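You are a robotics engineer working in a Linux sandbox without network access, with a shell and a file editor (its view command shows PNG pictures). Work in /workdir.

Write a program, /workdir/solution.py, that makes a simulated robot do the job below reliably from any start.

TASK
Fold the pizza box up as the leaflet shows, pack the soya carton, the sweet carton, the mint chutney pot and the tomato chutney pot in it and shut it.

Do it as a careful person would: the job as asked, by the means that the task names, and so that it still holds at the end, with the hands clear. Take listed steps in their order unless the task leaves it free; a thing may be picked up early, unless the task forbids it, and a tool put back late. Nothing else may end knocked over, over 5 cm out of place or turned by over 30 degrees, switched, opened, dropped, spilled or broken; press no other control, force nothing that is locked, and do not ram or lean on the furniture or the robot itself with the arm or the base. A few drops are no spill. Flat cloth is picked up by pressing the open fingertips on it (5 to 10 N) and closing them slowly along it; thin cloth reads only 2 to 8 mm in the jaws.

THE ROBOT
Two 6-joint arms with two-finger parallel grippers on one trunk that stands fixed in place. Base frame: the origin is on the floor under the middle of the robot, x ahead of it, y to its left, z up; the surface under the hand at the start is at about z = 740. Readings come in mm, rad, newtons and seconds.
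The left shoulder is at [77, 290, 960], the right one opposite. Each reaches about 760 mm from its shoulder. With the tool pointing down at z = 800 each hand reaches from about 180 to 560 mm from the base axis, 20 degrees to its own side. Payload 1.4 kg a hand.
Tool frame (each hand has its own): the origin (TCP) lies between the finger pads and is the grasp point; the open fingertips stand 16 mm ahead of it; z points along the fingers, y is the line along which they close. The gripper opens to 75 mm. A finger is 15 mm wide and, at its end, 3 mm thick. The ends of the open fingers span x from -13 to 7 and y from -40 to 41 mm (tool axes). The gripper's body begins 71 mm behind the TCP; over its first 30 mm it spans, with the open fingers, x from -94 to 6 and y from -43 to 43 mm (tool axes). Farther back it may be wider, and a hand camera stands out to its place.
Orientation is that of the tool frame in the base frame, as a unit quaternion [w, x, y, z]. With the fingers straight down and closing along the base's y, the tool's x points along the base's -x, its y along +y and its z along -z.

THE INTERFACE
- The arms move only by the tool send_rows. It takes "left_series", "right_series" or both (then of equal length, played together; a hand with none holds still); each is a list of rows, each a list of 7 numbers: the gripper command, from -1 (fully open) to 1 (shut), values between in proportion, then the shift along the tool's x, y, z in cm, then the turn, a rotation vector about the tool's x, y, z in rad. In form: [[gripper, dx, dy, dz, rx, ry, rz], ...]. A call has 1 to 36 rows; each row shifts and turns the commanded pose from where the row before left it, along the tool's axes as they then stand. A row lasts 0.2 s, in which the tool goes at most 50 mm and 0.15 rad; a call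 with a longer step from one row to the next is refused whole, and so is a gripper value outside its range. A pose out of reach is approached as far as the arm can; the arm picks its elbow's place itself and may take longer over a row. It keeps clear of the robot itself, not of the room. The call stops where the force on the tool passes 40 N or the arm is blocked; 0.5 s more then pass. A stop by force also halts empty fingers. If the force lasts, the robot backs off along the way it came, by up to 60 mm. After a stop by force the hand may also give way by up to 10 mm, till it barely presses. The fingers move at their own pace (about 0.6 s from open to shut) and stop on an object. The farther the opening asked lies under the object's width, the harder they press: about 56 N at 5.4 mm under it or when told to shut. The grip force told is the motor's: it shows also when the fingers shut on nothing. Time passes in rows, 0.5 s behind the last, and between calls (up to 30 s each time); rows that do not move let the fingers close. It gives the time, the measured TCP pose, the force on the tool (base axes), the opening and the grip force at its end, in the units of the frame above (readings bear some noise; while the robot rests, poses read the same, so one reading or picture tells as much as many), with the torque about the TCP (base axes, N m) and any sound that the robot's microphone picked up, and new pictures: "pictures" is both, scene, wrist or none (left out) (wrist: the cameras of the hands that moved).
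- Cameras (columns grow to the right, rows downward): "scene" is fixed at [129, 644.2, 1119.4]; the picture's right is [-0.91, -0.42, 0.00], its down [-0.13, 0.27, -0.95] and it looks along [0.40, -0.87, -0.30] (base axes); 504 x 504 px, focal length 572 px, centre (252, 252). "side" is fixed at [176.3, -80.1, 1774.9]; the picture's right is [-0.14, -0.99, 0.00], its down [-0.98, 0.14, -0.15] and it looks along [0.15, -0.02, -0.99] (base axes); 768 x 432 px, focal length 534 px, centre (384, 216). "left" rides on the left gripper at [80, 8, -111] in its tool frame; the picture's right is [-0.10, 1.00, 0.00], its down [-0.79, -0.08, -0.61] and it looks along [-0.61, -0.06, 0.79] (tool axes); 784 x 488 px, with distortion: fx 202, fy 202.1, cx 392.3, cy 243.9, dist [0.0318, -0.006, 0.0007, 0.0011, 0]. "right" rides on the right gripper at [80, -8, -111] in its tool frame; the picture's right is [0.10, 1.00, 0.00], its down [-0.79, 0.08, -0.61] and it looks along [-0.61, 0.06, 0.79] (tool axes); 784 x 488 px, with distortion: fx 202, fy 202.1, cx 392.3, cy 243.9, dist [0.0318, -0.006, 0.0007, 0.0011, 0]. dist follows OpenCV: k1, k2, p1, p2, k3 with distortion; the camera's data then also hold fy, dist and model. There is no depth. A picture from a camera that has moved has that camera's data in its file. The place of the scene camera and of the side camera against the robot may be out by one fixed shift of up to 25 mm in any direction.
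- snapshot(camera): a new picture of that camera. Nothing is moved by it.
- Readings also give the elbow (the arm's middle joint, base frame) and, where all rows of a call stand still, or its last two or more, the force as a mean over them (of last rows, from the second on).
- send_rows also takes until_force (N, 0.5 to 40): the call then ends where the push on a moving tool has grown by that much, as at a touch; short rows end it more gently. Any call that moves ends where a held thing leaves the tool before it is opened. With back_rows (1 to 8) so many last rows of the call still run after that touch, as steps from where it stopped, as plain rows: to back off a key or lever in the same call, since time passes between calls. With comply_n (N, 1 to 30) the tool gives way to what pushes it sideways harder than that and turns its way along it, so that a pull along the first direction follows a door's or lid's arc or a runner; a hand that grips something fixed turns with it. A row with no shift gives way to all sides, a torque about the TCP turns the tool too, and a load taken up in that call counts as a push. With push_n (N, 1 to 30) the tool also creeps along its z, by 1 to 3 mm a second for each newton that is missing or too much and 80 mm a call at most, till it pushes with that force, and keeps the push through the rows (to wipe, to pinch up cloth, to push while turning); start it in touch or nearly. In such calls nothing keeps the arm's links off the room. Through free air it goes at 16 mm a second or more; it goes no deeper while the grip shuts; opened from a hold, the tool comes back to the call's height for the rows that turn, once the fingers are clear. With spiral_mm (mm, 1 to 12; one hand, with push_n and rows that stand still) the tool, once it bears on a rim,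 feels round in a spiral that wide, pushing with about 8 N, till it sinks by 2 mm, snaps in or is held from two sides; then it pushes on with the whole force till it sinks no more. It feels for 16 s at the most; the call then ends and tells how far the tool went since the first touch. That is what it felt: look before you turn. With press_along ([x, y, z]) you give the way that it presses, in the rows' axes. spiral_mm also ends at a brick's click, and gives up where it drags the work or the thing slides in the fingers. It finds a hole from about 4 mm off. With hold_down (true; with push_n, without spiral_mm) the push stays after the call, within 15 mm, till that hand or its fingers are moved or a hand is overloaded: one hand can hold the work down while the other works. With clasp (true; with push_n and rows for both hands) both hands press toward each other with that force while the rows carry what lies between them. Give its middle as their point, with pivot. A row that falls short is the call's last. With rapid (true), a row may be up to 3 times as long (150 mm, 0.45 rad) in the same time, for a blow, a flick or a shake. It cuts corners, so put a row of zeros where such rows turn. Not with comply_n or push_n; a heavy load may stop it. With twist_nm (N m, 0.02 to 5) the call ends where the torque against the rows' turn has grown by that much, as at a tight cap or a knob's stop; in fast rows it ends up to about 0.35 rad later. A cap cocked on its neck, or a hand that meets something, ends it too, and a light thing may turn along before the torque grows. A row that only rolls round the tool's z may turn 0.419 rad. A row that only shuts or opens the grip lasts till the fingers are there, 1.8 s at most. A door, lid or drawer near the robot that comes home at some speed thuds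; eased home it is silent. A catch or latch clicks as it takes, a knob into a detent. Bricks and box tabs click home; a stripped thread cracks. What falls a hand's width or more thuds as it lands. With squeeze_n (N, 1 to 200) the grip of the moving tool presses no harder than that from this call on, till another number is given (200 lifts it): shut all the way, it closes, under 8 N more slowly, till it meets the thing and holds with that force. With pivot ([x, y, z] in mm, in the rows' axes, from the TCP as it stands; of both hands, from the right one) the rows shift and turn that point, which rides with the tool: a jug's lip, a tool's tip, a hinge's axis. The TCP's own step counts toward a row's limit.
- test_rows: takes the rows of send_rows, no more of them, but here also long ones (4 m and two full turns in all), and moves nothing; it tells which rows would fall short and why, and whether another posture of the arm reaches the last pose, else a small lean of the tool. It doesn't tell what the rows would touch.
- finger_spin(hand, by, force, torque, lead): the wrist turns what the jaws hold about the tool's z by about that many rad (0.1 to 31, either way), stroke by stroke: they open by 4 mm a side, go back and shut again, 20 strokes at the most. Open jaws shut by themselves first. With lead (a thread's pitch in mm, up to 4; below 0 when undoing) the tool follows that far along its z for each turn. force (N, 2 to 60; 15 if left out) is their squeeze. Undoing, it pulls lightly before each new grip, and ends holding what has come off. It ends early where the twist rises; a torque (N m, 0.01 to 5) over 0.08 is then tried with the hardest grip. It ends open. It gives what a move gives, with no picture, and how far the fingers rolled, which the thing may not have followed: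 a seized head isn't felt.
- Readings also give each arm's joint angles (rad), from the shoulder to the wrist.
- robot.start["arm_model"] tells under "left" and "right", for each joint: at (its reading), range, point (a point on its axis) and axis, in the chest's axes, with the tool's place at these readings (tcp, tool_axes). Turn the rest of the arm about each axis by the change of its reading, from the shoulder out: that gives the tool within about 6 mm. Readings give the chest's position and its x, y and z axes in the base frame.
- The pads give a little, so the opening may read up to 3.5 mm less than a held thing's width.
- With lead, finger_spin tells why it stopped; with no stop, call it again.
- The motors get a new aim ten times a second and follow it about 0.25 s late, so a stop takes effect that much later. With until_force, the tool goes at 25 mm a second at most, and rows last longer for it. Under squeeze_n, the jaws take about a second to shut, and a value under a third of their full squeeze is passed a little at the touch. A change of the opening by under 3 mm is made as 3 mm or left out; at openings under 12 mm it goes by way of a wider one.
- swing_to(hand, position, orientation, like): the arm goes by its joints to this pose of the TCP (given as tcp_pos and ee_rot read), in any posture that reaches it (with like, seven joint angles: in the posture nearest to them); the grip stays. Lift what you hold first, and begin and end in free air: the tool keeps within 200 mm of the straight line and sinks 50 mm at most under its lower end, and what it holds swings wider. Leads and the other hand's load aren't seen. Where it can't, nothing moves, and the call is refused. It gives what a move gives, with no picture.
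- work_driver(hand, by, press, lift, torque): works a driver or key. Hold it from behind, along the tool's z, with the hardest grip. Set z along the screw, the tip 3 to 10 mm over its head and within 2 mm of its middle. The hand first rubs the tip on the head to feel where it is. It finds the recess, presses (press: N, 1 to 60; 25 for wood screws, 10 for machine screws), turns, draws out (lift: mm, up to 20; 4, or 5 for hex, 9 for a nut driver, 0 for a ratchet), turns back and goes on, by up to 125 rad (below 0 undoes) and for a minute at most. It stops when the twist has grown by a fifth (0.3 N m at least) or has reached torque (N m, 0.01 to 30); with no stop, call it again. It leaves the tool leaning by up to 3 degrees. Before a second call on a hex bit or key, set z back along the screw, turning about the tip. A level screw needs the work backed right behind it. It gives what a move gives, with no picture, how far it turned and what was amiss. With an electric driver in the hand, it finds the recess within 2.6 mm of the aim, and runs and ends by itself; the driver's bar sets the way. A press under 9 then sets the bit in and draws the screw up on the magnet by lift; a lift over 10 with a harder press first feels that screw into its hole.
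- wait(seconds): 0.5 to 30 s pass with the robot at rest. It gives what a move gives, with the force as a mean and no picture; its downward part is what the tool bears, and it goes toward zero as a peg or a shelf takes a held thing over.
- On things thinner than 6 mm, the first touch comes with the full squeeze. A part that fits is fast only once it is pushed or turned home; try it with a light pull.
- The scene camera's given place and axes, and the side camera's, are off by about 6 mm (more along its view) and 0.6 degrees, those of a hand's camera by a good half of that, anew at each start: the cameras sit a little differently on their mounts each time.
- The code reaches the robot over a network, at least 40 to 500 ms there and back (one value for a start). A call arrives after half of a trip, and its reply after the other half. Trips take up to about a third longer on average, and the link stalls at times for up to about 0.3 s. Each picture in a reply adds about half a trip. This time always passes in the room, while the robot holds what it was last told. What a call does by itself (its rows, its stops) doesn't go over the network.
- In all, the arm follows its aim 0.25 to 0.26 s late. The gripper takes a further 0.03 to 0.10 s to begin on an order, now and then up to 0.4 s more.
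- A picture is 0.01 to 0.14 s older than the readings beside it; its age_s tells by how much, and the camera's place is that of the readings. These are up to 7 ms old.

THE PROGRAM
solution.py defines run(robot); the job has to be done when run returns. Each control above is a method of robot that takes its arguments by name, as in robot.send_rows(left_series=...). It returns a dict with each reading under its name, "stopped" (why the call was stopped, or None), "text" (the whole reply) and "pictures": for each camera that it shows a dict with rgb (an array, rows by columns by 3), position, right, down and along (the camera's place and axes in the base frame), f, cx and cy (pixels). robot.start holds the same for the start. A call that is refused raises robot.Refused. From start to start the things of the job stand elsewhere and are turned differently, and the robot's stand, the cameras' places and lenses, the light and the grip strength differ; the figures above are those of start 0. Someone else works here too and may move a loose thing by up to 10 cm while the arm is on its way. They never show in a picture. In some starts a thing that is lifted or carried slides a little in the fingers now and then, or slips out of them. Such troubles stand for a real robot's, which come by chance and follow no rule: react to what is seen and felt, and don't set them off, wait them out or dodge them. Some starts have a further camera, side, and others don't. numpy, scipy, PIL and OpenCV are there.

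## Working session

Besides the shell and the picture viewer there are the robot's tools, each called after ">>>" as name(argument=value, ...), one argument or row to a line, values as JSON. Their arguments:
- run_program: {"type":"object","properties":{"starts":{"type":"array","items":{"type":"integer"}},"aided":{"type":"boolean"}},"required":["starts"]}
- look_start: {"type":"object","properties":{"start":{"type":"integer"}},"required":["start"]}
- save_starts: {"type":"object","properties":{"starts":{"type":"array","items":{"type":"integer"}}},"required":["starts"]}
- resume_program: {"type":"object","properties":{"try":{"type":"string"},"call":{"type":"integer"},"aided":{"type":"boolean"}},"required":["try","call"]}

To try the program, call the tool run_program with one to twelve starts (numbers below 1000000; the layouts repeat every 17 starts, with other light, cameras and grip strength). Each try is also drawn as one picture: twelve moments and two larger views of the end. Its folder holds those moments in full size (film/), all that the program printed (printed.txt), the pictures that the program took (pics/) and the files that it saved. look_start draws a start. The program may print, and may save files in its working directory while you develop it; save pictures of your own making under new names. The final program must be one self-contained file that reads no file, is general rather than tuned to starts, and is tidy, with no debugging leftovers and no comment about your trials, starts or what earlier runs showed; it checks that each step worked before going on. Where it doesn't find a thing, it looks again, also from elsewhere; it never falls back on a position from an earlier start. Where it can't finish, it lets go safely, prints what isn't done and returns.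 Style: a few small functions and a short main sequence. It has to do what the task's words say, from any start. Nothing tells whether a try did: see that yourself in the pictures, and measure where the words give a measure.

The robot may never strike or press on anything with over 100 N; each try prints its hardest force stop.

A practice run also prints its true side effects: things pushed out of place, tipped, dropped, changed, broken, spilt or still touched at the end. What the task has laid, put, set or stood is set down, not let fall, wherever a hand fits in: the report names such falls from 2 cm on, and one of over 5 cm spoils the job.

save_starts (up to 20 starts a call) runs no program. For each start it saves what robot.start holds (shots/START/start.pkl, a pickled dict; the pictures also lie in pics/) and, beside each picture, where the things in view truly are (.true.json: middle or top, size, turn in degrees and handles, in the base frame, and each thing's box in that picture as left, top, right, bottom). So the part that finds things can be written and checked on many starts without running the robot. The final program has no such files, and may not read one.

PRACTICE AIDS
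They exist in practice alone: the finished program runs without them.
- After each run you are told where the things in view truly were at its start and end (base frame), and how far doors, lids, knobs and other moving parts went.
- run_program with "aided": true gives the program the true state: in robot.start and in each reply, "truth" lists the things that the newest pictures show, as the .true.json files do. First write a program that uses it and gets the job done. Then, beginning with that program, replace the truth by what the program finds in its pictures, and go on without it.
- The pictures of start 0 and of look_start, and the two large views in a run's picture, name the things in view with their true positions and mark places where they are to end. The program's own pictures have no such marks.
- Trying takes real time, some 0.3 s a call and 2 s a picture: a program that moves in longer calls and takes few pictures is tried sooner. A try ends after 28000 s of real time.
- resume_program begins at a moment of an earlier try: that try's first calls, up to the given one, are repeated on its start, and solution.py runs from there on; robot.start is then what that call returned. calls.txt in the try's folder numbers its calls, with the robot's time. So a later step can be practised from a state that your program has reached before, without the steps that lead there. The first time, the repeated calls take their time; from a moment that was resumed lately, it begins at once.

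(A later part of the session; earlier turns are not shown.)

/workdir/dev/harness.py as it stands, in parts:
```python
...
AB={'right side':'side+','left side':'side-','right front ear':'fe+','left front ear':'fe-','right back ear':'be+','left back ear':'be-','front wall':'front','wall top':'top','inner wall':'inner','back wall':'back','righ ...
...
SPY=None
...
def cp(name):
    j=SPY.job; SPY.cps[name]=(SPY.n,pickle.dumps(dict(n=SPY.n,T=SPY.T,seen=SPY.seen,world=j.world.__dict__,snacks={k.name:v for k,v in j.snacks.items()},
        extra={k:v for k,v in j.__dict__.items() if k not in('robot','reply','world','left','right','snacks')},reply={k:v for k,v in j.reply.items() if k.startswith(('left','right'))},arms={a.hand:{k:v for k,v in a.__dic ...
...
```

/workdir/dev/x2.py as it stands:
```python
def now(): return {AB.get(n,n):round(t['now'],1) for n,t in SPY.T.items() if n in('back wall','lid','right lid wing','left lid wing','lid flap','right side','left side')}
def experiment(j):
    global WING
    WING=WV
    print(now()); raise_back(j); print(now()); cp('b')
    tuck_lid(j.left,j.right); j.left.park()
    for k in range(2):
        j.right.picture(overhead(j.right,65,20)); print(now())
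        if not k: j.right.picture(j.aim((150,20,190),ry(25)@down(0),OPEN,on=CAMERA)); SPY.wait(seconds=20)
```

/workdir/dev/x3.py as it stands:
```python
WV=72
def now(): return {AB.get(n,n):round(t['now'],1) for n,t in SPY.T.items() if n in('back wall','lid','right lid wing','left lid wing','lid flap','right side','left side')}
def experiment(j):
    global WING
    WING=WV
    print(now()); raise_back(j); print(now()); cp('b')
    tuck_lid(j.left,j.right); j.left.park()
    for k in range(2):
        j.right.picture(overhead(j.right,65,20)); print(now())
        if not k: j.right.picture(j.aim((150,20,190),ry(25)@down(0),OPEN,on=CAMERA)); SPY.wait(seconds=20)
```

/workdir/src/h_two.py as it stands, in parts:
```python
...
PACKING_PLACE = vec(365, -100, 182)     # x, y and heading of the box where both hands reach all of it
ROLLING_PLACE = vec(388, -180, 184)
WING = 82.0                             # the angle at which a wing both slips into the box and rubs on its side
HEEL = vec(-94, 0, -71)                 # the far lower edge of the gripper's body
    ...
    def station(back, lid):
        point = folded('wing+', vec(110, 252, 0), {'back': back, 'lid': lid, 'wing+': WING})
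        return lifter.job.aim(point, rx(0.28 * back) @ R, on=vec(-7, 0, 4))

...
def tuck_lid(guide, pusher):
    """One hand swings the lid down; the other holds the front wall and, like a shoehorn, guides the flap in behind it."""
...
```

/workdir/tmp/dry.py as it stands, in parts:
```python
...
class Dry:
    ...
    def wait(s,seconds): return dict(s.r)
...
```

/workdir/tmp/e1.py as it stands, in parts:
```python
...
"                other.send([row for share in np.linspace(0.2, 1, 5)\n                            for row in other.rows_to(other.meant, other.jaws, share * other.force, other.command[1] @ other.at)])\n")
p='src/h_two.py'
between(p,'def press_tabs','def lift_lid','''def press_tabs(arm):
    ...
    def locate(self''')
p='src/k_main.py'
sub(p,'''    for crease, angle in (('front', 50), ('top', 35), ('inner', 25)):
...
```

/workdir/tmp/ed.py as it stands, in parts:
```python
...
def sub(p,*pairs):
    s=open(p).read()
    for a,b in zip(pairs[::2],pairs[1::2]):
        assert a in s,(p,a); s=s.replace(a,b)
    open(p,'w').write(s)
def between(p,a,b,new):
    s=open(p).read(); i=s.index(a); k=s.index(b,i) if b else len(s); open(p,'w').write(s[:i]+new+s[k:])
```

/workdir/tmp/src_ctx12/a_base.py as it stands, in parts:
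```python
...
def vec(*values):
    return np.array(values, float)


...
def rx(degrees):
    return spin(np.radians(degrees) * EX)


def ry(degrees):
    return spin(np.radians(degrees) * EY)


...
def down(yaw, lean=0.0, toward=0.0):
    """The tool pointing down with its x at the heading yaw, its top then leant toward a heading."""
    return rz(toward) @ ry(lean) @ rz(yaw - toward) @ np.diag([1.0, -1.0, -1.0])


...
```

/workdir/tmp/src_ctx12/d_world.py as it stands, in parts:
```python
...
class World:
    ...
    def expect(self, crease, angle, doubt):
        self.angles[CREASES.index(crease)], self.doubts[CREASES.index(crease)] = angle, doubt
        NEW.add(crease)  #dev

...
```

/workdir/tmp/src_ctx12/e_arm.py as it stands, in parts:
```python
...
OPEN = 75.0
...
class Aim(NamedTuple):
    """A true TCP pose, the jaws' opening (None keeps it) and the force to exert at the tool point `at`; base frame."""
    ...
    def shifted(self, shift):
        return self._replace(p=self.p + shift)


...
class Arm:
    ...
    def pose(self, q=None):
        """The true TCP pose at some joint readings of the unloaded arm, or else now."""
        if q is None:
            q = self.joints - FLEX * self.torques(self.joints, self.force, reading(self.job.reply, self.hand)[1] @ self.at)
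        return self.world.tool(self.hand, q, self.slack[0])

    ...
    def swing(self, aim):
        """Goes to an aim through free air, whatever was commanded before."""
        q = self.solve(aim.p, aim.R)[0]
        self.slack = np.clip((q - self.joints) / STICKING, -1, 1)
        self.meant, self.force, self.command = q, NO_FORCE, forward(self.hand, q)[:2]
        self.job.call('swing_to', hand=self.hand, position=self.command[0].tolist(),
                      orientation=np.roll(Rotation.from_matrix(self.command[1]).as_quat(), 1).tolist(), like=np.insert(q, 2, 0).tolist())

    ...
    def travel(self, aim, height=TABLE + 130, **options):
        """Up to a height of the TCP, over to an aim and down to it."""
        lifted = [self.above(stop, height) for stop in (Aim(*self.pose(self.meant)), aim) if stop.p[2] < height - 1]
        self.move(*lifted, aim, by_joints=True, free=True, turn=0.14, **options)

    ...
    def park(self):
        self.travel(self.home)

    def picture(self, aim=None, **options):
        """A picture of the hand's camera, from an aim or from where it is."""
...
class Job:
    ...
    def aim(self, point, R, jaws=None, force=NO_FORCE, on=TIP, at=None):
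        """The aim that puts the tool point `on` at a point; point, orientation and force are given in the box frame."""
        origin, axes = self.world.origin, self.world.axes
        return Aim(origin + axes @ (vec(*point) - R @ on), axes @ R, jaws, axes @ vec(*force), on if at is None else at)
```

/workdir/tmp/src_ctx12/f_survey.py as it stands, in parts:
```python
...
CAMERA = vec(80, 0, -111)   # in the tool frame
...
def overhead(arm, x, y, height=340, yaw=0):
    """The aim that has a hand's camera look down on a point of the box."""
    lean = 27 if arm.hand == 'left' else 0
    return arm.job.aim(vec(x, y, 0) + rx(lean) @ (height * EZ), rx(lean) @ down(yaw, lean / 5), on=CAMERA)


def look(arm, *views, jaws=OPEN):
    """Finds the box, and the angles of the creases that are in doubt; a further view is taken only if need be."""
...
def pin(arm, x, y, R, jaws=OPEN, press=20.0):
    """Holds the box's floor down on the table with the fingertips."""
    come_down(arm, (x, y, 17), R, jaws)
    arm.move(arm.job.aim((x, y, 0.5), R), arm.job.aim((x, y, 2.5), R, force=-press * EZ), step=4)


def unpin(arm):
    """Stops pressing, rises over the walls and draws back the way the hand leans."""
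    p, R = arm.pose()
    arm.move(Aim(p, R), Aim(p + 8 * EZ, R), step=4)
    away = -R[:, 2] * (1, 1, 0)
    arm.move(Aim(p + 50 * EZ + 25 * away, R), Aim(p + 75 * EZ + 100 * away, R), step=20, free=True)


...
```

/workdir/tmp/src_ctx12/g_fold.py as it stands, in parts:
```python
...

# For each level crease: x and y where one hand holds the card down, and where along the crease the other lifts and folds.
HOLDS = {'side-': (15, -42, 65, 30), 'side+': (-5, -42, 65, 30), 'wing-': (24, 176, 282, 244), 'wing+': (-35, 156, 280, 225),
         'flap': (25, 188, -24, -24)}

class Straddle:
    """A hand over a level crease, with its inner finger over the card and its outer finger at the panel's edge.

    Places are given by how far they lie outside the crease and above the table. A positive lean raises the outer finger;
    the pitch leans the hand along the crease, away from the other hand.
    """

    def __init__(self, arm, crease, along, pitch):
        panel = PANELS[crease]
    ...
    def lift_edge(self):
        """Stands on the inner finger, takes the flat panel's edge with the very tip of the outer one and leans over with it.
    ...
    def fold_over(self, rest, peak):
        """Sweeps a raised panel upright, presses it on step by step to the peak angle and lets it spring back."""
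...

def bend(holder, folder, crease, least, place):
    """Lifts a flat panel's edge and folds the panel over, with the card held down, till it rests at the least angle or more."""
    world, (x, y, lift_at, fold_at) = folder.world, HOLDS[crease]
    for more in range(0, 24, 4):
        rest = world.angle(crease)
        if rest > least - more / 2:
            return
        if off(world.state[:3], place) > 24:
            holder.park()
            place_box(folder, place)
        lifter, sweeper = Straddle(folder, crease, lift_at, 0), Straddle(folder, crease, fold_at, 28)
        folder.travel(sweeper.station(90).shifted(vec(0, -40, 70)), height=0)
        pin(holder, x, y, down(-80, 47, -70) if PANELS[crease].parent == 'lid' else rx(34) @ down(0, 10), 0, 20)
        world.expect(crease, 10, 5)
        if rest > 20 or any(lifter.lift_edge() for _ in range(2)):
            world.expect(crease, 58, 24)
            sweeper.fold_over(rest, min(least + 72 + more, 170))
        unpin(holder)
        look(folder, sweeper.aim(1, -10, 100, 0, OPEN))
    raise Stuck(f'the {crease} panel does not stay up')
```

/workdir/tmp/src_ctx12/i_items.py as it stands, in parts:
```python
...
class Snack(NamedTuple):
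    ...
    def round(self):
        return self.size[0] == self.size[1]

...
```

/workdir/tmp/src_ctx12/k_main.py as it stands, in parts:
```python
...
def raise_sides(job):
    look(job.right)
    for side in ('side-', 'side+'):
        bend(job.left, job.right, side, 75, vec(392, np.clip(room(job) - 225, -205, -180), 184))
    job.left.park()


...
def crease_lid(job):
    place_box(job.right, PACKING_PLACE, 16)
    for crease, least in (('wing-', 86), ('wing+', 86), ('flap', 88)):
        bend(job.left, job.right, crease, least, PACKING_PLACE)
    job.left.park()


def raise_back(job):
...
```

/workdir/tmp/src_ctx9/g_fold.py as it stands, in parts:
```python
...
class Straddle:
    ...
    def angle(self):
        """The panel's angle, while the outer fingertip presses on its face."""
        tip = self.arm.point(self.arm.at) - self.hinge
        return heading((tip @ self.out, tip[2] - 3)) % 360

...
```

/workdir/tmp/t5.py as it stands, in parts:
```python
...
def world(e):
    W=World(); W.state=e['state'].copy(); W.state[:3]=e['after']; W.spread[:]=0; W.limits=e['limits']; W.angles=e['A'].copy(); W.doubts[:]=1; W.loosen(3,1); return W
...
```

>>> resume_program(
  try="084_start1",
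  call=417,
  aided=true,
)

```text
start 1: the program ran to its end; ended at 936 s after 36 calls; force stops 2, the hardest at 40 N; side effects: snack box lid is still touched; picture: runs/092_start1/film.png
truly, at the start (base frame, mm): pizza box middle [392.0, -124.0, 741.0], turned -151.0 degrees; soya carton middle [434.0, 197.0, 764.0], turned -94.0 degrees; pizza box inside top [393.0, -125.0, 743.0], turned -151.0 degrees; sweet carton middle [513.0, 191.0, 760.0], turned -94.0 degrees; mint chutney pot middle [281.0, 206.0, 763.0], turned -94.0 degrees; tomato chutney pot middle [356.0, 202.0, 763.0], turned -94.0 degrees; pizza box right front ear middle [238.0, -76.0, 741.0], turned to -0.0 degrees (shut 90.0, open 0.0); pizza box front wall middle [336.0, -22.0, 741.0], turned to -0.0 degrees (shut 90.0, open 0.0); pizza box wall top middle [322.0, 3.0, 741.0], turned to 0.0 degrees (shut 90.0, open 0.0); pizza box inner wall middle [308.0, 27.0, 741.0], turned to 0.0 degrees (shut 90.0, open 0.0); snack board middle [396.0, 199.0, 744.0], turned -94.0 degrees; pizza box right side middle [295.0, -178.0, 741.0], turned to -0.0 degrees (shut 90.0, open 0.0); pizza box left front ear middle [433.0, 33.0, 741.0], turned to -0.0 degrees (shut 90.0, open 0.0); pizza box left side middle [490.0, -70.0, 741.0], turned to 0.0 degrees (shut 90.0, open 0.0); pizza box right back ear middle [352.0, -280.0, 741.0], turned to 0.0 degrees (shut 90.0, open 0.0); pizza box back wall middle [449.0, -226.0, 741.0], turned to -0.0 degrees (shut 90.0, open 0.0)
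truly, at the end (base frame, mm): pizza box middle [369.0, 43.0, 742.0], turned 176.0 degrees; soya carton middle [434.0, 197.0, 764.0], turned -94.0 degrees; pizza box inside top [369.0, 41.0, 743.0], turned 176.0 degrees; sweet carton middle [513.0, 192.0, 760.0], turned -94.0 degrees; mint chutney pot middle [281.0, 207.0, 763.0], turned -94.0 degrees; tomato chutney pot middle [356.0, 202.0, 763.0], turned -94.0 degrees; pizza box lid middle [359.0, -91.0, 869.0], turned to 19.6 degrees (shut 90.0, open 0.0); pizza box right side middle [282.0, 49.0, 767.0], turned to 89.2 degrees (shut 90.0, open 0.0); pizza box right back ear middle [304.0, -42.0, 767.0], turned to 87.2 degrees (shut 90.0, open 0.0); pizza box lid flap middle [360.0, -88.0, 958.0], turned to 88.9 degrees (shut 90.0, open 0.0); pizza box back wall middle [361.0, -61.0, 763.0], turned to 59.1 degrees (shut 90.0, open 0.0); pizza box right lid wing middle [274.0, -67.0, 876.0], turned to 75.9 degrees (shut 90.0, open 0.0); pizza box left lid wing middle [448.0, -79.0, 876.0], turned to 72.5 degrees (shut 90.0, open 0.0); pizza box left back ear middle [421.0, -50.0, 767.0], turned to 87.2 degrees (shut 90.0, open 0.0); pizza box right front ear middle [317.0, 135.0, 767.0], turned to 89.6 degrees (shut 90.0, open 0.0); pizza box inner wall middle [375.0, 128.0, 767.0], turned to 89.3 degrees (shut 90.0, open 0.0)
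truly, parts that move: pizza box right front ear turns from 90 (shut) to 0 (open) degrees: -0 at the start, -4.5 to 158 on the way, 89.6 at the end; pizza box front wall turns from 90 (shut) to 0 (open) degrees: -0 at the start, -0 to 90.8 on the way, 89.5 at the end; pizza box wall top turns from 90 (shut) to 0 (open) degrees: 0 at the start, 0 to 98.5 on the way, 89.3 at the end; pizza box inner wall turns from 90 (shut) to 0 (open) degrees: 0 at the start, 0 to 108.8 on the way, 89.3 at the end; pizza box right side turns from 90 (shut) to 0 (open) degrees: -0 at the start, -0 to 137 on the way, 89.2 at the end; pizza box left front ear turns from 90 (shut) to 0 (open) degrees: -0 at the start, -16.2 to 170.1 on the way, 89.6 at the end; pizza box left side turns from 90 (shut) to 0 (open) degrees: 0 at the start, 0 to 142.2 on the way, 89.2 at the end; pizza box right back ear turns from 90 (shut) to 0 (open) degrees: 0 at the start, -4.5 to 158.8 on the way, 87.2 at the end
```

```bash
cd /workdir; W=150 ./sm 92; echo "WV=80" | cat - dev/x2.py > dev/x3.py; ./mk x3 84:s6:1
```

```text
092_start1
{'s+': 89.2, 's-': 89.2, 'back': -0.0, 'w+': 87.0, 'lid': 0.0, 'flap': 89.0, 'w-': 90.0}|427 wing 2 w-=72|429 let go|433 wing 2 w+=71|434 up lid=-8 @361,-100,180|435 lifted 2 w+=76 lid=10|442 L back:25 lid:-3 wing+:77 wing-:72 lid=-1|{'s+': 89.1, 's-': 89.2, 'back': 0.0, 'w+': 76.1, 'lid': -1.2, 'flap': 89.0, 'w-': 72.3}| ## stopped 452 row 14 (right hand): the force on the tool passed its limit at 40 N (the readin|EXC Stopped('stopped in row 14 (right hand): the force on the tool passed its limit at 40 N (the readings are from after the stop); the commanded pose|453 end t=936 inner=89 be+=87 back=59 lid=20 @369,43,176|
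084_start1 417
```

>>> resume_program(
  try="084_start1",
  call=417,
  aided=true,
)

```text
start 1: the program ran to its end; ended at 980 s after 46 calls; force stops 0; side effects: none; picture: runs/093_start1/film.png
truly, at the start (base frame, mm): pizza box middle [392.0, -124.0, 741.0], turned -151.0 degrees; soya carton middle [434.0, 197.0, 764.0], turned -94.0 degrees; pizza box inside top [393.0, -125.0, 743.0], turned -151.0 degrees; sweet carton middle [513.0, 191.0, 760.0], turned -94.0 degrees; mint chutney pot middle [281.0, 206.0, 763.0], turned -94.0 degrees; tomato chutney pot middle [356.0, 202.0, 763.0], turned -94.0 degrees; pizza box right front ear middle [238.0, -76.0, 741.0], turned to -0.0 degrees (shut 90.0, open 0.0); pizza box front wall middle [336.0, -22.0, 741.0], turned to -0.0 degrees (shut 90.0, open 0.0); pizza box wall top middle [322.0, 3.0, 741.0], turned to 0.0 degrees (shut 90.0, open 0.0); pizza box inner wall middle [308.0, 27.0, 741.0], turned to 0.0 degrees (shut 90.0, open 0.0); snack board middle [396.0, 199.0, 744.0], turned -94.0 degrees; pizza box right side middle [295.0, -178.0, 741.0], turned to -0.0 degrees (shut 90.0, open 0.0); pizza box left front ear middle [433.0, 33.0, 741.0], turned to -0.0 degrees (shut 90.0, open 0.0); pizza box left side middle [490.0, -70.0, 741.0], turned to 0.0 degrees (shut 90.0, open 0.0); pizza box right back ear middle [352.0, -280.0, 741.0], turned to 0.0 degrees (shut 90.0, open 0.0); pizza box back wall middle [449.0, -226.0, 741.0], turned to -0.0 degrees (shut 90.0, open 0.0)
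truly, at the end (base frame, mm): pizza box middle [368.0, 32.0, 741.0], turned -179.0 degrees; soya carton middle [434.0, 197.0, 764.0], turned -94.0 degrees; pizza box inside top [368.0, 30.0, 743.0], turned -179.0 degrees; sweet carton middle [513.0, 191.0, 760.0], turned -94.0 degrees; mint chutney pot middle [281.0, 206.0, 763.0], turned -94.0 degrees; tomato chutney pot middle [356.0, 202.0, 763.0], turned -94.0 degrees; pizza box lid flap middle [371.0, -202.0, 912.0], turned to 87.9 degrees (shut 90.0, open 0.0); pizza box lid middle [371.0, -159.0, 834.0], turned to 13.9 degrees (shut 90.0, open 0.0); pizza box left lid wing middle [456.0, -146.0, 849.0], turned to 80.4 degrees (shut 90.0, open 0.0); pizza box right lid wing middle [285.0, -149.0, 849.0], turned to 81.6 degrees (shut 90.0, open 0.0); pizza box back wall middle [369.0, -81.0, 756.0], turned to 34.1 degrees (shut 90.0, open 0.0); pizza box left back ear middle [428.0, -57.0, 767.0], turned to 86.8 degrees (shut 90.0, open 0.0); pizza box right back ear middle [310.0, -60.0, 767.0], turned to 85.0 degrees (shut 90.0, open 0.0); pizza box left side middle [454.0, 33.0, 767.0], turned to 89.6 degrees (shut 90.0, open 0.0); pizza box right side middle [281.0, 30.0, 767.0], turned to 89.6 degrees (shut 90.0, open 0.0); pizza box wall top middle [366.0, 120.0, 791.0], turned to 92.9 degrees (shut 90.0, open 0.0)
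truly, parts that move: pizza box right front ear turns from 90 (shut) to 0 (open) degrees: -0 at the start, -0 to 90.9 on the way, 89.6 at the end; pizza box front wall turns from 90 (shut) to 0 (open) degrees: -0 at the start, -0 to 90.5 on the way, 89.4 at the end; pizza box wall top turns from 90 (shut) to 0 (open) degrees: 0 at the start, 0 to 93 on the way, 92.9 at the end; pizza box inner wall turns from 90 (shut) to 0 (open) degrees: 0 at the start, 0 to 90 on the way, 86.2 at the end; pizza box right side turns from 90 (shut) to 0 (open) degrees: -0 at the start, -0 to 89.6 on the way, 89.6 at the end; pizza box left front ear turns from 90 (shut) to 0 (open) degrees: -0 at the start, -0 to 90.8 on the way, 89.6 at the end; pizza box left side turns from 90 (shut) to 0 (open) degrees: 0 at the start, 0 to 89.6 on the way, 89.6 at the end; pizza box right back ear turns from 90 (shut) to 0 (open) degrees: 0 at the start, 0 to 88.9 on the way, 85 at the end
```

```bash
cd /workdir; W=150 ./sm 93
```

```text
093_start1
{'s+': 89.2, 's-': 89.2, 'back': -0.0, 'w+': 87.0, 'lid': 0.0, 'flap': 89.0, 'w-': 90.0}|425 wing 2 w-=81|427 let go|434 wing 2 w+=79|435 up lid=-5 be-=89 @362,-100,182|436 lifted 2 w+=82 lid=10 be-=87|443 L back:24 lid:-3 wing+:83 wing-:80 back=22 lid=-2|{'s+': 89.1, 's-': 89.2, 'back': 21.7, 'w+': 82.1, 'lid': -1.5, 'flap': 89.0, 'w-': 80.7}|452 lid [0 -21 116] top=93 inner=86 lid=35 @364,-32,181|453 horn [23 -94 33] lid=31 flap=101|454 lid [-7 -41 102] back=90 lid=40 flap=151 @367,-12,183|456 horn out be+=88 back=69 lid=24 flap=90 @365,21,180|{'s+': 89.6, 's-': 89.6, 'back': 42.3, 'w+': 81.6, 'lid': 16.8, 'flap': 89.6, 'w-': 80.4}|{'s+': 89.6, 's-': 89.6, 'back': 34.1, 'w+': 81.6, 'lid': 13.9, 'flap': 87.9, 'w-': 80.4}|463 end t=980 be+=85 back=34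 lid=14 flap=88 @368,32,181|
```

View /workdir/runs/093_start1/film.png

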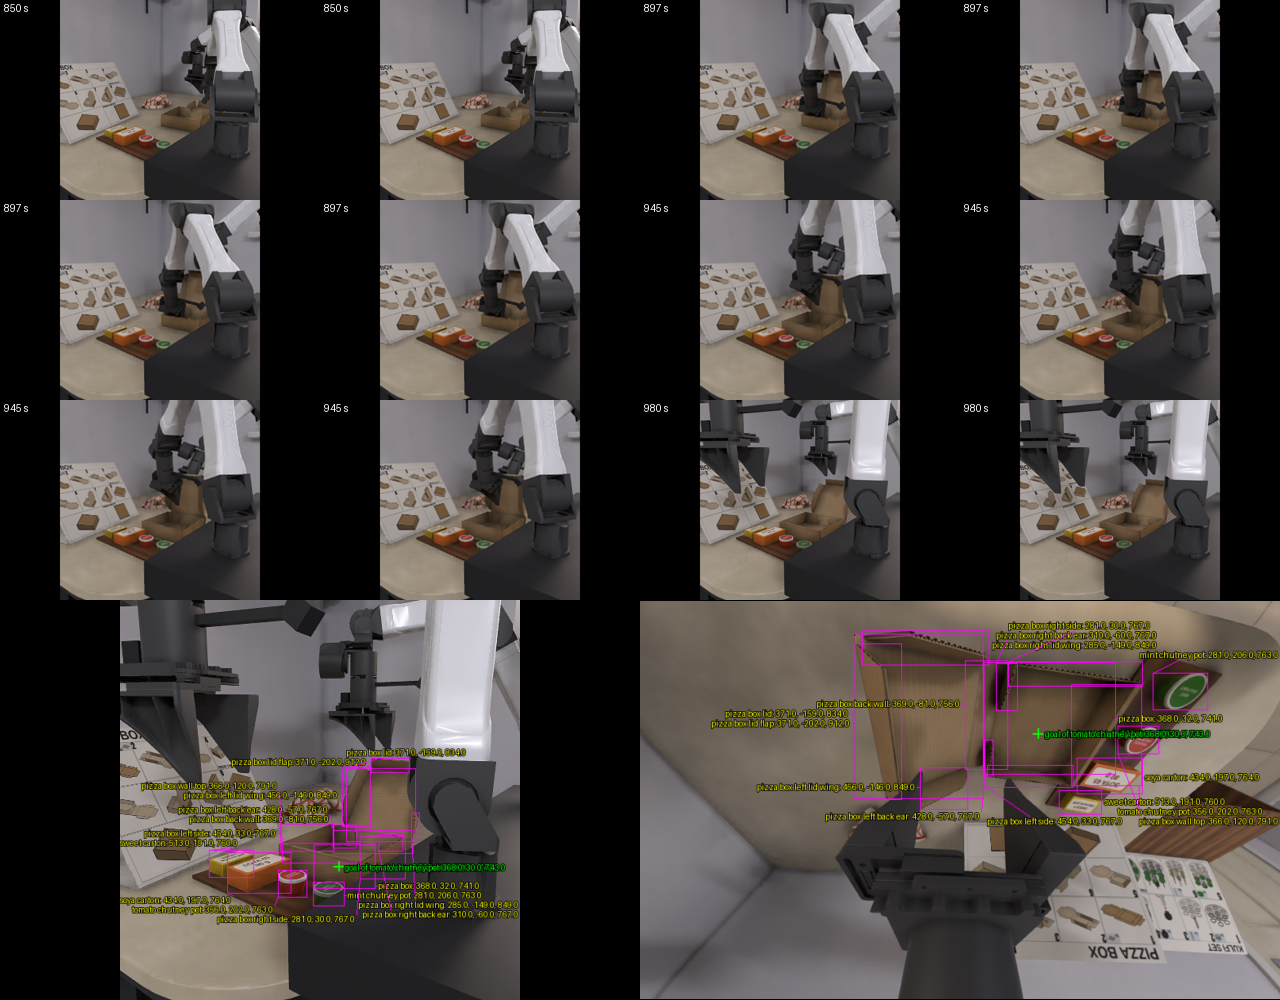

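```bash
cd /workdir; cat lg; ALL=1 TWO=1 ./lg 93 1 443 456 r back lid w+ w- side+ side- be+ be- | cut -c1-220
```

```text
#!/usr/bin/env python3
# lg run start from to hand creases...
exec(open('/workdir/tmp/lib.py').read())
run,st,a,b=map(int,sys.argv[1:5]); h={'r':'right','l':'left'}[sys.argv[5]]; want=sys.argv[6:]
AB={'right side':'side+','left side':'side-','right front ear':'fe+','left front ear':'fe-','right back ear':'be+','left back ear':'be-','front wall':'front','wall top':'top','inner wall':'inner','back wall':'back','right lid wing':'w+','left lid wing':'w-','lid flap':'flap'}
d=f'runs/{run:03d}_start{st}'; L=pickle.load(open(d+'/log.pkl','rb')); j=restore(run,'end',f'start{st}'); W=j.world; T={}; prev=None; OFF=vec(*eval(os.environ.get('OFF','0,0,0')))
for e in L:
    r=e['r']
    for t in r.get('truth') or []: n=t['name'].replace('pizza box ',''); T[AB.get(n,n)]=t
    if e['n']<=a and prev and prev['fn'][-1]=='look' and e['fn'][-1]!='look': B=T['pizza box']; OFF=e['box']-vec(*B['centre'][:2],B['yaw']%360)
    prev=e
    if a<=e['n']<=b and h+'_tcp_pos' in r and (os.environ.get('ALL') or e['fn'][0] not in('settle','travel')):
        arm=getattr(j,h); j.reply=r; cmd,arm.force,arm.at,sl=e['cmd'][h]; arm.slack[0]=sl; p,R=arm.pose(); w=r[h+'_gripper_width']; B=T['pizza box']; A=rz(B['yaw']+OFF[2]); o=vec(*B['centre'][:2],740)+vec(*OFF[:2],0)
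        f=lambda v:','.join('%.0f'%x for x in v).replace('-0','0')
        tips=' '.join(f(t) for t in sorted(((p+R@(TIP+k*w/2*EY)-o)@A for k in (-1,1)),key=lambda t:np.hypot(t[0],t[1]))) if os.environ.get('TWO') else f((p+R@TIP-o)@A)
        print(e['n'],e['fn'][e['fn'][0] in('stand','travel','bear_down')][:6],tips,'L',f(np.degrees(np.arcsin(-(A.T@R)[:2,2]))),'w%.0f g%.0f'%(w,r[h+'_grip_force']),'F',f(-vec(*r[h+'_force'])@A),'B',f([*B['centre'][:2],B['yaw']%360,B['tilt']]),*['%.0f'%T[n]['now'] if n in T else '?' for n in want])
443 pictur 110,279,229 131,351,230 L 0,-1 w75 g0 F -2,1,1 B 363,-100,182,0 22 -2 82 81 89 89 82 87
444 come_d 110,279,229 131,351,230 L 0,-1 w75 g0 F -2,2,1 B 363,-100,182,0 22 -2 82 81 89 89 82 87
445 come_d 110,279,229 132,351,230 L 0,-1 w75 g0 F -2,2,2 B 363,-100,182,0 22 -2 82 81 89 89 82 87
446 settle 110,279,229 131,351,230 L 0,-1 w75 g0 F -1,2,1 B 363,-100,182,0 22 -2 82 81 89 89 82 87
447 settle 110,279,229 131,351,230 L 0,-1 w75 g0 F -2,2,2 B 363,-100,182,0 22 -2 82 81 89 89 82 87
448 tuck_l 110,279,229 131,351,230 L 0,-1 w75 g0 F -2,2,1 B 363,-100,182,0 22 -2 82 81 89 89 82 87
449 tuck_l 40,359,97 40,359,97 L 13,29 w0 g41 F -2,4,1 B 363,-100,182,0 22 -2 82 81 89 89 82 87
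450 tuck_l 0,334,14 0,334,14 L 12,30 w0 g42 F -3,3,-2 B 363,-100,182,0 22 -2 82 81 89 89 82 87
451 tuck_l 4,81,176 4,81,176 L 12,29 w0 g41 F 3,-2,0 B 363,-100,182,0 22 8 82 81 89 89 82 87
452 tuck_l 8,51,117 8,51,117 L 12,30 w0 g42 F 0,0,-2 B 364,-32,181,0 22 35 82 80 90 89 82 87
453 tuck_l 9,54,119 9,54,119 L 12,30 w0 g42 F 0,-2,-4 B 365,-31,181,0 22 31 82 80 90 89 82 87
454 tuck_l 6,51,103 6,51,103 L 14,32 w0 g41 F -3,-9,-19 B 367,-12,183,0 90 40 82 80 90 89 82 87
455 tuck_l 11,86,125 11,86,125 L 12,30 w0 g42 F 0,1,2 B 365,-5,182,0 79 27 82 80 90 89 89 87
456 tuck_l 8,112,125 8,112,125 L 11,30 w0 g42 F 0,0,2 B 365,21,180,0 69 24 82 80 90 89 88 87
```

```bash
cd /workdir; cat > dev/x2.py <<'E'
def now(): return {AB.get(n,n):round(t['now'],1) for n,t in SPY.T.items() if n in('back wall','lid','right lid wing','left lid wing','lid flap')}
def experiment(j):
    global WING
    WING=WV; SPY.n=359
    for a in(j.left,j.right): a.swing(Aim(*a.pose()))
    j.left.jaws=0
    x,y,lift_at,fold_at=HOLDS['flap']; lifter,sweeper=Straddle(j.right,'flap',lift_at,0),Straddle(j.right,'flap',fold_at,28)
    j.right.travel(sweeper.station(90).shifted(vec(0,-40,70)),height=0); pin(j.left,x,y,down(-80,47,-70),0,20)
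    any(lifter.lift_edge() for _ in range(3)); j.world.expect('flap',58,24); sweeper.fold_over(0,PEAK); unpin(j.left); look(j.right,sweeper.aim(1,-10,100,0,OPEN)); j.left.park()
    print(now()); raise_back(j); print(now()); cp('b')
    tuck_lid(j.left,j.right); j.left.park()
    for k in range(2):
        j.right.picture(j.aim((150,150,170),rx(-20)@ry(15)@down(0),OPEN,on=CAMERA)); print(now())
        if not k: j.right.picture(overhead(j.right,65,20)); j.right.picture(j.aim((150,20,190),ry(15)@down(0),OPEN,on=CAMERA)); SPY.wait(seconds=25)
E
echo "WV=90;PEAK=140" | cat - dev/x2.py > dev/x3.py; ./mk x3 84:s6:1
```

```text
084_start1 417
```

>>> resume_program(
  try="084_start1",
  call=359,
  aided=true,
)

```text
start 1: the program ran to its end; ended at 948 s after 86 calls; force stops 1, the hardest at 40 N; side effects: none; picture: runs/094_start1/film.png
truly, at the start (base frame, mm): pizza box middle [392.0, -124.0, 741.0], turned -151.0 degrees; soya carton middle [434.0, 197.0, 764.0], turned -94.0 degrees; pizza box inside top [393.0, -125.0, 743.0], turned -151.0 degrees; sweet carton middle [513.0, 191.0, 760.0], turned -94.0 degrees; mint chutney pot middle [281.0, 206.0, 763.0], turned -94.0 degrees; tomato chutney pot middle [356.0, 202.0, 763.0], turned -94.0 degrees; pizza box right front ear middle [238.0, -76.0, 741.0], turned to -0.0 degrees (shut 90.0, open 0.0); pizza box front wall middle [336.0, -22.0, 741.0], turned to -0.0 degrees (shut 90.0, open 0.0); pizza box wall top middle [322.0, 3.0, 741.0], turned to 0.0 degrees (shut 90.0, open 0.0); pizza box inner wall middle [308.0, 27.0, 741.0], turned to 0.0 degrees (shut 90.0, open 0.0); snack board middle [396.0, 199.0, 744.0], turned -94.0 degrees; pizza box right side middle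 [295.0, -178.0, 741.0], turned to -0.0 degrees (shut 90.0, open 0.0); pizza box left front ear middle [433.0, 33.0, 741.0], turned to -0.0 degrees (shut 90.0, open 0.0); pizza box left side middle [490.0, -70.0, 741.0], turned to 0.0 degrees (shut 90.0, open 0.0); pizza box right back ear middle [352.0, -280.0, 741.0], turned to 0.0 degrees (shut 90.0, open 0.0); pizza box back wall middle [449.0, -226.0, 741.0], turned to -0.0 degrees (shut 90.0, open 0.0)
truly, at the end (base frame, mm): pizza box middle [367.0, -96.0, 742.0], turned -174.0 degrees; soya carton middle [434.0, 197.0, 764.0], turned -94.0 degrees; pizza box inside top [367.0, -98.0, 743.0], turned -174.0 degrees; sweet carton middle [513.0, 191.0, 760.0], turned -94.0 degrees; mint chutney pot middle [281.0, 206.0, 763.0], turned -94.0 degrees; tomato chutney pot middle [356.0, 202.0, 763.0], turned -94.0 degrees; pizza box right back ear middle [318.0, -190.0, 767.0], turned to 89.7 degrees (shut 90.0, open 0.0); pizza box back wall middle [376.0, -188.0, 767.0], turned to 88.5 degrees (shut 90.0, open 0.0); pizza box left back ear middle [434.0, -178.0, 767.0], turned to 89.7 degrees (shut 90.0, open 0.0); pizza box lid middle [367.0, -103.0, 788.0], turned to 93.6 degrees (shut 90.0, open 0.0); pizza box right lid wing middle [285.0, -109.0, 769.0], turned to 87.9 degrees (shut 90.0, open 0.0); pizza box right side middle [281.0, -106.0, 767.0], turned to 89.5 degrees (shut 90.0, open 0.0); pizza box left lid wing middle [449.0, -91.0, 769.0], turned to 90.2 degrees (shut 90.0, open 0.0); pizza box left side middle [453.0, -87.0, 767.0], turned to 89.5 degrees (shut 90.0, open 0.0); pizza box lid flap middle [358.0, -16.0, 764.0], turned to 86.3 degrees (shut 90.0, open 0.0); pizza box wall top middle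 [357.0, -8.0, 792.0], turned to 89.1 degrees (shut 90.0, open 0.0)
truly, parts that move: pizza box right front ear turns from 90 (shut) to 0 (open) degrees: -0 at the start, -4.5 to 158 on the way, 89.6 at the end; pizza box front wall turns from 90 (shut) to 0 (open) degrees: -0 at the start, -0 to 90.8 on the way, 89.4 at the end; pizza box wall top turns from 90 (shut) to 0 (open) degrees: 0 at the start, 0 to 98.5 on the way, 89.1 at the end; pizza box inner wall turns from 90 (shut) to 0 (open) degrees: 0 at the start, 0 to 108.8 on the way, 90 at the end; pizza box right side turns from 90 (shut) to 0 (open) degrees: -0 at the start, -0 to 137 on the way, 89.5 at the end; pizza box left front ear turns from 90 (shut) to 0 (open) degrees: -0 at the start, -16.2 to 170.1 on the way, 89.6 at the end; pizza box left side turns from 90 (shut) to 0 (open) degrees: 0 at the start, 0 to 142.2 on the way, 89.5 at the end; pizza box right back ear turns from 90 (shut) to 0 (open) degrees: 0 at the start, -4.5 to 158.8 on the way, 89.7 at the end
```

```bash
cd /workdir; W=150 ./sm 94
```

```text
094_start1
376 edge 27 55 7 flap=44 w-=91|385 peak 84/0 98/3 112/3 126/2 139/2 3 flap=138|389 L flap:71 flap=70|{'back': -0.0, 'w+': 87.0, 'lid': 0.0, 'flap': 70.4, 'w-': 90.6}|404 wing 2|406 let go|415 wing 2 w+=89|416 up|417 lifted 2 lid=9|424 L back:24 lid:-1 wing+:89 wing-:89 w+=87 lid=-1|{'back': 0.1, 'w+': 87.0, 'lid': -1.2, 'flap': 70.4, 'w-': 90.2}|433 lid [-1 -19 113] lid=61|434 horn [16 -80 45] lid=59 flap=94|435 lid [-2 -34 72] lid=83 flap=103 @368,-99,186|436 horn out flap=93 @367,-96,186|437 pressed [-0 -38 50] w+=88 lid=94 flap=86|{'back': 88.5, 'w+': 87.9, 'lid': 93.6, 'flap': 86.3, 'w-': 90.2}|{'back': 88.5, 'w+': 87.9, 'lid': 93.6, 'flap': 86.3, 'w-': 90.2}|445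 end t=948 be+=90 back=88 be-=90|
```

```bash
cd /workdir; for r in 07 08; do for d in runs/${r}*; do grep -hE 'peak.*(w[-+]|flap)=|look.*(wing|flap)' $d/printed.txt | grep -v 'back:' | sed -E 's/^[0-9]+ peak.* ([0-9]+)\/-?[0-9]+ [0-9.]+ /p\1/; s/^[0-9]+ look [^]]*\]//; s/box\([^)]*\)//; s/near[0-9]+//; s/wing/w/g; s/ +/ /g' | tr '\n' ' ' | sed "s/^\(.\)/${d#runs/} \1/; s/$/\n/"; done; done | tail -16 | cut -c1-260; echo "WV=90;PEAK=118" | cat - dev/x2.py > dev/x3.py; ./mk x3 84:s6:1
```

```text
082_start25  w-:3  
082_start7 p156 w-=158  w-:89 w-=89 p158 w+=155   w+:84 w+=82 p160 w+=157  w+:89 w+=88 p164 flap=162  flap:88 flap=88  back=23 flap=88  
083_start10 p163 w-=162   w-:86 w-=85 p165 w+=162   w+:89 w+=88 p158 flap=155  flap:82 flap=81 p169 flap=165  flap:90 flap=90 
083_start2 p171 w-=146  w-:72 w-=72 p159 w-=159  w-:86 w-=85 p163 w+=156   w+:85 w+=82 p161 flap=159  flap:85 flap=83 p171 flap=168  flap:94 flap=92 
083_start3 p156 w-=157  w-:87 w-=86 p160 w+=156   w+:87 w+=83 p159 flap=159  flap:83 flap=82 p164 flap=162  flap:91 flap=88 
083_start5 p160 w-=165  w-:92 w-=89  w+:-1  p165 w+=162   w+:87 w+=84 p160 flap=160  flap:86 flap=85 p162 flap=160  flap:91 flap=90 
083_start7 p159 w-=162  w-:85 w-=85 p155 w+=152   w+:83 w+=82 p161 w+=158  w+:91 w+=90 p161 flap=158  flap:85 flap=84 p170 flap=167  flap:94 flap=92 
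084_start1 p167 w-=169  w-:91 w-=91 p166 w+=162   w+:91 w+=87 p161 flap=160 w-=90  flap:84 flap=83 p166 flap=164  flap:90 flap=89 
084_start11 p169 w-=169  w-:90 w-=89 p161 w+=156   w+:85 w+=82 p165 flap=160  flap:22 flap=84 p162 flap=159  flap:1 flap=89  flap:9   flap:9   flap:11   flap:10  p155 w+=149  w+:86 w+=83  flap:10   flap:9   flap:9   flap:11   flap:9   flap:9  p153 w+=145  w+:8
084_start12 p155 w-=152   w-:81 w-=80 p166 w-=165  w-:91 w-=91 p160 w+=157   w+:86 w+=82 p162 flap=161  flap:87 flap=84 
084_start13 p160 w-=163  w-:92 w-=91 p157 w+=156   w+:86 w+=82 p164 flap=164  flap:90 flap=88 
084_start14  w-:10 top=82 inner=98 be+=82 side-=92 lid=-33 flap=5 be-=79 w-=85   be+=81 back=-10 side-=89 lid=-130 flap=9 be-=85   lid=-125 flap=6   back=-5 lid=-126 flap=-1 be-=89   flap=4  
084_start4 p164 w-=166  w-:88 w-=88 p157 w+=150   w+:84 w+=80 p161 w+=155  w+:90 w+=87 p165 flap=162  flap:88 flap=87 
084_start8  w-:8 flap=2 w-=2  w-:1 flap=1   w-:4 flap=2  w-:10 flap=1   w-:3   w-:4 flap=2  w-:8 be-=87 flap=1 
084_start1 417
```

>>> resume_program(
  try="084_start1",
  call=359,
  aided=true,
)

```text
start 1: the program ran to its end; ended at 899 s after 75 calls; force stops 1, the hardest at 43 N; side effects: snack box lid is still touched; snack box inner is still touched; snack box flap is still touched; picture: runs/095_start1/film.png
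truly, at the start (base frame, mm): pizza box middle [392.0, -124.0, 741.0], turned -151.0 degrees; soya carton middle [434.0, 197.0, 764.0], turned -94.0 degrees; pizza box inside top [393.0, -125.0, 743.0], turned -151.0 degrees; sweet carton middle [513.0, 191.0, 760.0], turned -94.0 degrees; mint chutney pot middle [281.0, 206.0, 763.0], turned -94.0 degrees; tomato chutney pot middle [356.0, 202.0, 763.0], turned -94.0 degrees; pizza box right front ear middle [238.0, -76.0, 741.0], turned to -0.0 degrees (shut 90.0, open 0.0); pizza box front wall middle [336.0, -22.0, 741.0], turned to -0.0 degrees (shut 90.0, open 0.0); pizza box wall top middle [322.0, 3.0, 741.0], turned to 0.0 degrees (shut 90.0, open 0.0); pizza box inner wall middle [308.0, 27.0, 741.0], turned to 0.0 degrees (shut 90.0, open 0.0); snack board middle [396.0, 199.0, 744.0], turned -94.0 degrees; pizza box right side middle [295.0, -178.0, 741.0], turned to -0.0 degrees (shut 90.0, open 0.0); pizza box left front ear middle [433.0, 33.0, 741.0], turned to -0.0 degrees (shut 90.0, open 0.0); pizza box left side middle [490.0, -70.0, 741.0], turned to 0.0 degrees (shut 90.0, open 0.0); pizza box right back ear middle [352.0, -280.0, 741.0], turned to 0.0 degrees (shut 90.0, open 0.0); pizza box back wall middle [449.0, -226.0, 741.0], turned to -0.0 degrees (shut 90.0, open 0.0)
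truly, at the end (base frame, mm): pizza box middle [370.0, -95.0, 741.0], turned -173.0 degrees; soya carton middle [434.0, 197.0, 764.0], turned -94.0 degrees; pizza box inside top [370.0, -96.0, 743.0], turned -173.0 degrees; sweet carton middle [513.0, 191.0, 760.0], turned -94.0 degrees; mint chutney pot middle [281.0, 206.0, 763.0], turned -94.0 degrees; tomato chutney pot middle [356.0, 202.0, 763.0], turned -94.0 degrees; pizza box wall top middle [359.0, -7.0, 792.0], turned to 90.5 degrees (shut 90.0, open 0.0); pizza box inner wall middle [360.0, -10.0, 767.0], turned to 88.7 degrees (shut 90.0, open 0.0); pizza box front wall middle [359.0, -3.0, 767.0], turned to 89.4 degrees (shut 90.0, open 0.0); pizza box lid middle [373.0, -121.0, 840.0], turned to 62.7 degrees (shut 90.0, open 0.0); pizza box right front ear middle [302.0, -14.0, 767.0], turned to 89.6 degrees (shut 90.0, open 0.0); pizza box lid flap middle [363.0, -36.0, 876.0], turned to 77.1 degrees (shut 90.0, open 0.0); pizza box right lid wing middle [289.0, -117.0, 826.0], turned to 87.1 degrees (shut 90.0, open 0.0); pizza box left lid wing middle [452.0, -98.0, 826.0], turned to 90.6 degrees (shut 90.0, open 0.0); pizza box right side middle [283.0, -105.0, 767.0], turned to 89.2 degrees (shut 90.0, open 0.0); pizza box left side middle [456.0, -84.0, 767.0], turned to 89.2 degrees (shut 90.0, open 0.0)
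truly, parts that move: pizza box right front ear turns from 90 (shut) to 0 (open) degrees: -0 at the start, -0 to 90.9 on the way, 89.6 at the end; pizza box front wall turns from 90 (shut) to 0 (open) degrees: -0 at the start, -0 to 90.5 on the way, 89.4 at the end; pizza box wall top turns from 90 (shut) to 0 (open) degrees: 0 at the start, 0 to 90.5 on the way, 90.5 at the end; pizza box inner wall turns from 90 (shut) to 0 (open) degrees: 0 at the start, 0 to 90 on the way, 88.7 at the end; pizza box right side turns from 90 (shut) to 0 (open) degrees: -0 at the start, -0 to 89.2 on the way, 89.2 at the end; pizza box left front ear turns from 90 (shut) to 0 (open) degrees: -0 at the start, -0 to 90.4 on the way, 89.6 at the end; pizza box left side turns from 90 (shut) to 0 (open) degrees: 0 at the start, 0 to 89.2 on the way, 89.2 at the end; pizza box right back ear turns from 90 (shut) to 0 (open) degrees: 0 at the start, 0 to 82 on the way, 82 at the end
```

```bash
cd /workdir; W=150 ./sm 95
```

```text
095_start1
381 edge 27 58 8 flap=45 w-=91|392 peak 82/-2 96/0 110/0 118/0 3 flap=117|396 L flap:59 flap=59|{'back': -0.0, 'w+': 87.0, 'lid': 0.0, 'flap': 58.6, 'w-': 90.2}|409 wing 2|411 let go|414 wing 2 w+=90|415 up back=83 w+=89|416 lifted 2 w+=90 lid=9|423 L back:23 lid:-3 wing+:89 wing-:89 back=22 w+=87 lid=-2|{'back': 21.5, 'w+': 87.0, 'lid': -1.6, 'flap': 58.5, 'w-': 90.7}|431 lid [-4 -19 118] lid=59|432 horn [17 -84 45] top=90 inner=89 lid=63 flap=76 @368,-98,186| ## stopped 433 row 9 (right hand): the force on the tool passed its limit at 43 N (the reading|EXC Stopped('stopped in row 9 (right hand): the force on the tool passed its limit at 43 N (the readings are from after the stop); the commanded pose |434 end t=899 flap=77 @370,-95,187|
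```

```bash
cd /workdir; ALL=1 ./lg 93 1 448 453 l lid | cut -c1-100;  ALL=1 ./lg 94 1 429 436 l lid | cut -c1-100; python3 - <<'E'
import sys; sys.path.insert(0,'tmp')
from ed import *
sub('src/h_two.py','WING = 82.0 ','WING = 86.0 ')
sub('src/g_fold.py','''def bend(holder, folder, crease, least, place):''','''def bend(holder, folder, crease, place):''',
'''till it rests at the least angle or more."""
    world, (x, y, lift_at, fold_at) = folder.world, HOLDS[crease]
    for more in range(0, 24, 4):
        rest = world.angle(crease)
        if rest > least - more / 2:''','''till it stays up."""
    world, (x, y, lift_at, fold_at, peak, least) = folder.world, BENDS[crease]
    for _ in range(6):
        rest = world.angle(crease)
        if rest > least:''',
'''            sweeper.fold_over(rest, min(least + 72 + more, 170))
''','''            sweeper.fold_over(rest, peak)
            peak, least = min(peak + 4, 171), least - 1.5
''')
between('src/g_fold.py','# For each level crease','class Straddle','''# For each level crease: x and y where one hand holds the card down, where along the crease the other lifts and where it folds,
# the angle that it folds to and the least angle that the panel may spring back to. The flap keeps enough spring to hold the lid shut.
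BENDS = {'side-': (15, -42, 65, 30, 147, 74.5), 'side+': (-5, -42, 65, 30, 147, 74.5), 'wing-': (24, 176, 282, 244, 165, 87),
         'wing+': (-35, 156, 280, 225, 168, 89.5), 'flap': (25, 188, -24, -24, 146, 70)}


''')
sub('src/k_main.py',"bend(job.left, job.right, side, 75, ","bend(job.left, job.right, side, ",
"""    for crease, least in (('wing-', 86), ('wing+', 86), ('flap', 88)):
        bend(job.left, job.right, crease, least, PACKING_PLACE)""","""    for crease in ('wing-', 'wing+', 'flap'):
        bend(job.left, job.right, crease, PACKING_PLACE)""")
E
cat tmp/set2.py; ls runs/094_start1/pics runs/093_start1/pics | tr '\n' ' '; cat tmp/last.py
```

```text
448 tuck_l 20,-73,50 L 9,-42 w0 g46 F -2,2,-14 B 363,-100,182,0 -2
449 tuck_l 20,-73,50 L 9,-42 w0 g46 F -1,1,-14 B 363,-100,182,0 -2
450 tuck_l 20,-73,50 L 9,-42 w0 g45 F -1,1,-13 B 363,-100,182,0 -2
451 tuck_l 20,-73,50 L 9,-42 w0 g46 F -2,2,-14 B 363,-100,182,0 8
452 tuck_l 37,-28,15 L 8,-35 w0 g46 F 1,1,-5 B 364,-32,181,0 35
453 tuck_l 34,-21,33 L 8,-14 w0 g46 F -3,4,1 B 365,-31,181,0 31
429 tuck_l 20,-73,51 L 9,-41 w0 g43 F -1,2,-12 B 368,-101,186,0 -1
430 tuck_l 20,-73,50 L 9,-41 w0 g44 F -1,1,-13 B 368,-101,186,0 -1
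431 tuck_l 20,-73,50 L 9,-41 w0 g43 F 0,2,-13 B 368,-101,186,0 -1
432 tuck_l 20,-73,50 L 9,-41 w0 g43 F -2,1,-12 B 368,-101,186,0 8
433 tuck_l 20,-73,50 L 9,-41 w0 g44 F -2,1,-13 B 368,-101,186,0 61
434 tuck_l 21,-75,45 L 10,-17 w0 g43 F -2,4,0 B 368,-101,186,0 59
435 tuck_l 21,-75,45 L 10,-16 w0 g43 F -2,3,-1 B 368,-99,186,0 83
436 tuck_l 15,-121,112 L 10,-25 w0 g44 F 2,-2,1 B 367,-96,186,0 84
# test sets: looks (set3) and snack pictures (set2) from runs
exec(open('/workdir/tmp/replay.py').read())
NM={'right side':'side+','left side':'side-','right front ear':'front ear+','left front ear':'front ear-','right back ear':'back ear+','left back ear':'back ear-','front wall':'front','wall top':'top','inner wall':'inner','back wall':'back','right lid wing':'wing+','left lid wing':'wing-','lid flap':'flap','lid':'lid'}
S=[];K=[]
for d in sorted(sum((glob.glob(f'runs/{int(r):03d}_*') for r in sys.argv[2:]),[])):
    run,st=int(d[5:8]),int(d[14:])
    L=pickle.load(open(d+'/log.pkl','rb')); W=restore(run,'end',f'start{st}').world; T={}; TT={}
    for e in L: T={**T,**{t['name']:t for t in e['r'].get('truth') or []}}; TT[e['n']]=T
    import re; txt=open(d+'/printed.txt').read(); looks=set(map(int,re.findall(r'^(\d+) (?:look|blind)',txt,re.M))); meas=set(map(int,re.findall(r'^(\d+) measure',txt,re.M)))
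    box={e['n']:e['box'] for e in L}; last=[]
    for hand in SIDE:
      for p in pics(run,st,hand):
        T=TT[p['n']]; q={k:v for k,v in p.items() if k!='rgb'}; q['jpg']=cv2.imencode('.png',p['rgb'])[1]
        if p['n'] in looks:
            A={NM[k[10:]]:t['now'] for k,t in T.items() if k[10:] in NM}
            K.append(dict(run=run,st=st,n=p['n'],pic=q,A=vec(*[A.get(c,0) for c in CREASES]),state=W.state,limits=W.limits,before=p['box'],after=box.get(p['n']+1,p['box']),B=T['pizza box']))
        if hand=='left' and (p['n'] in meas or p['n']<5):
            cam=W.camera(p); key=np.r_[cam[0],np.ravel([T[s.name]['centre'] for s in SNACKS])]
            if any(np.abs(key-k).max()<10 for k in last): continue
            last.append(key); S.append(dict(run=run,st=st,n=p['n'],fn='look' if p['n'] in looks else 'search' if p['n']<5 else 'near',pic=q,cam=cam,T=[T[s.name] for s in SNACKS]))
    print(d,len(S),len(K))
pickle.dump(S,open(f'tmp/snk{sys.argv[1]}.pkl','wb')); pickle.dump(K,open(f'tmp/look{sys.argv[1]}.pkl','wb'))
runs/093_start1/pics: 497_left.json 497_left.png 515_right.json 515_right.png 516_right.json 516_right.png 518_right.json 518_right.png  runs/094_start1/pics: 409_right.json 409_right.png 440_right.json 440_right.png 477_left.json 477_left.png 495_right.json 495_right.png 496_right.json 496_right.png 497_right.json 497_right.png 500_right.json 500_right.png # last.py cols scale run_start:hand:index ...
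import sys,glob,os,cv2,numpy as np
cols,k=int(sys.argv[1]),float(sys.argv[2]); I=[]
for a in sys.argv[3:]:
    run,s,h,n=a.split(':'); fs=sorted(glob.glob(f'/workdir/runs/{int(run):03d}_start{s}/pics/*_{h}*.png'),key=lambda f:int(os.path.basename(f).split('_')[0])); im=cv2.imread(fs[int(n)]); w=im.shape[1]
    im=cv2.resize(im[:,max(0,w//2-292):w//2+292],(int(584*k),int(488*k)),interpolation=cv2.INTER_AREA); cv2.putText(im,a,(4,16),0,.55,(0,255,255),1); I.append(im)
while len(I)%cols: I.append(I[0]*0)
cv2.imwrite('/workdir/tmp/a.png',np.vstack([np.hstack(I[i:i+cols]) for i in range(0,len(I),cols)]))
```

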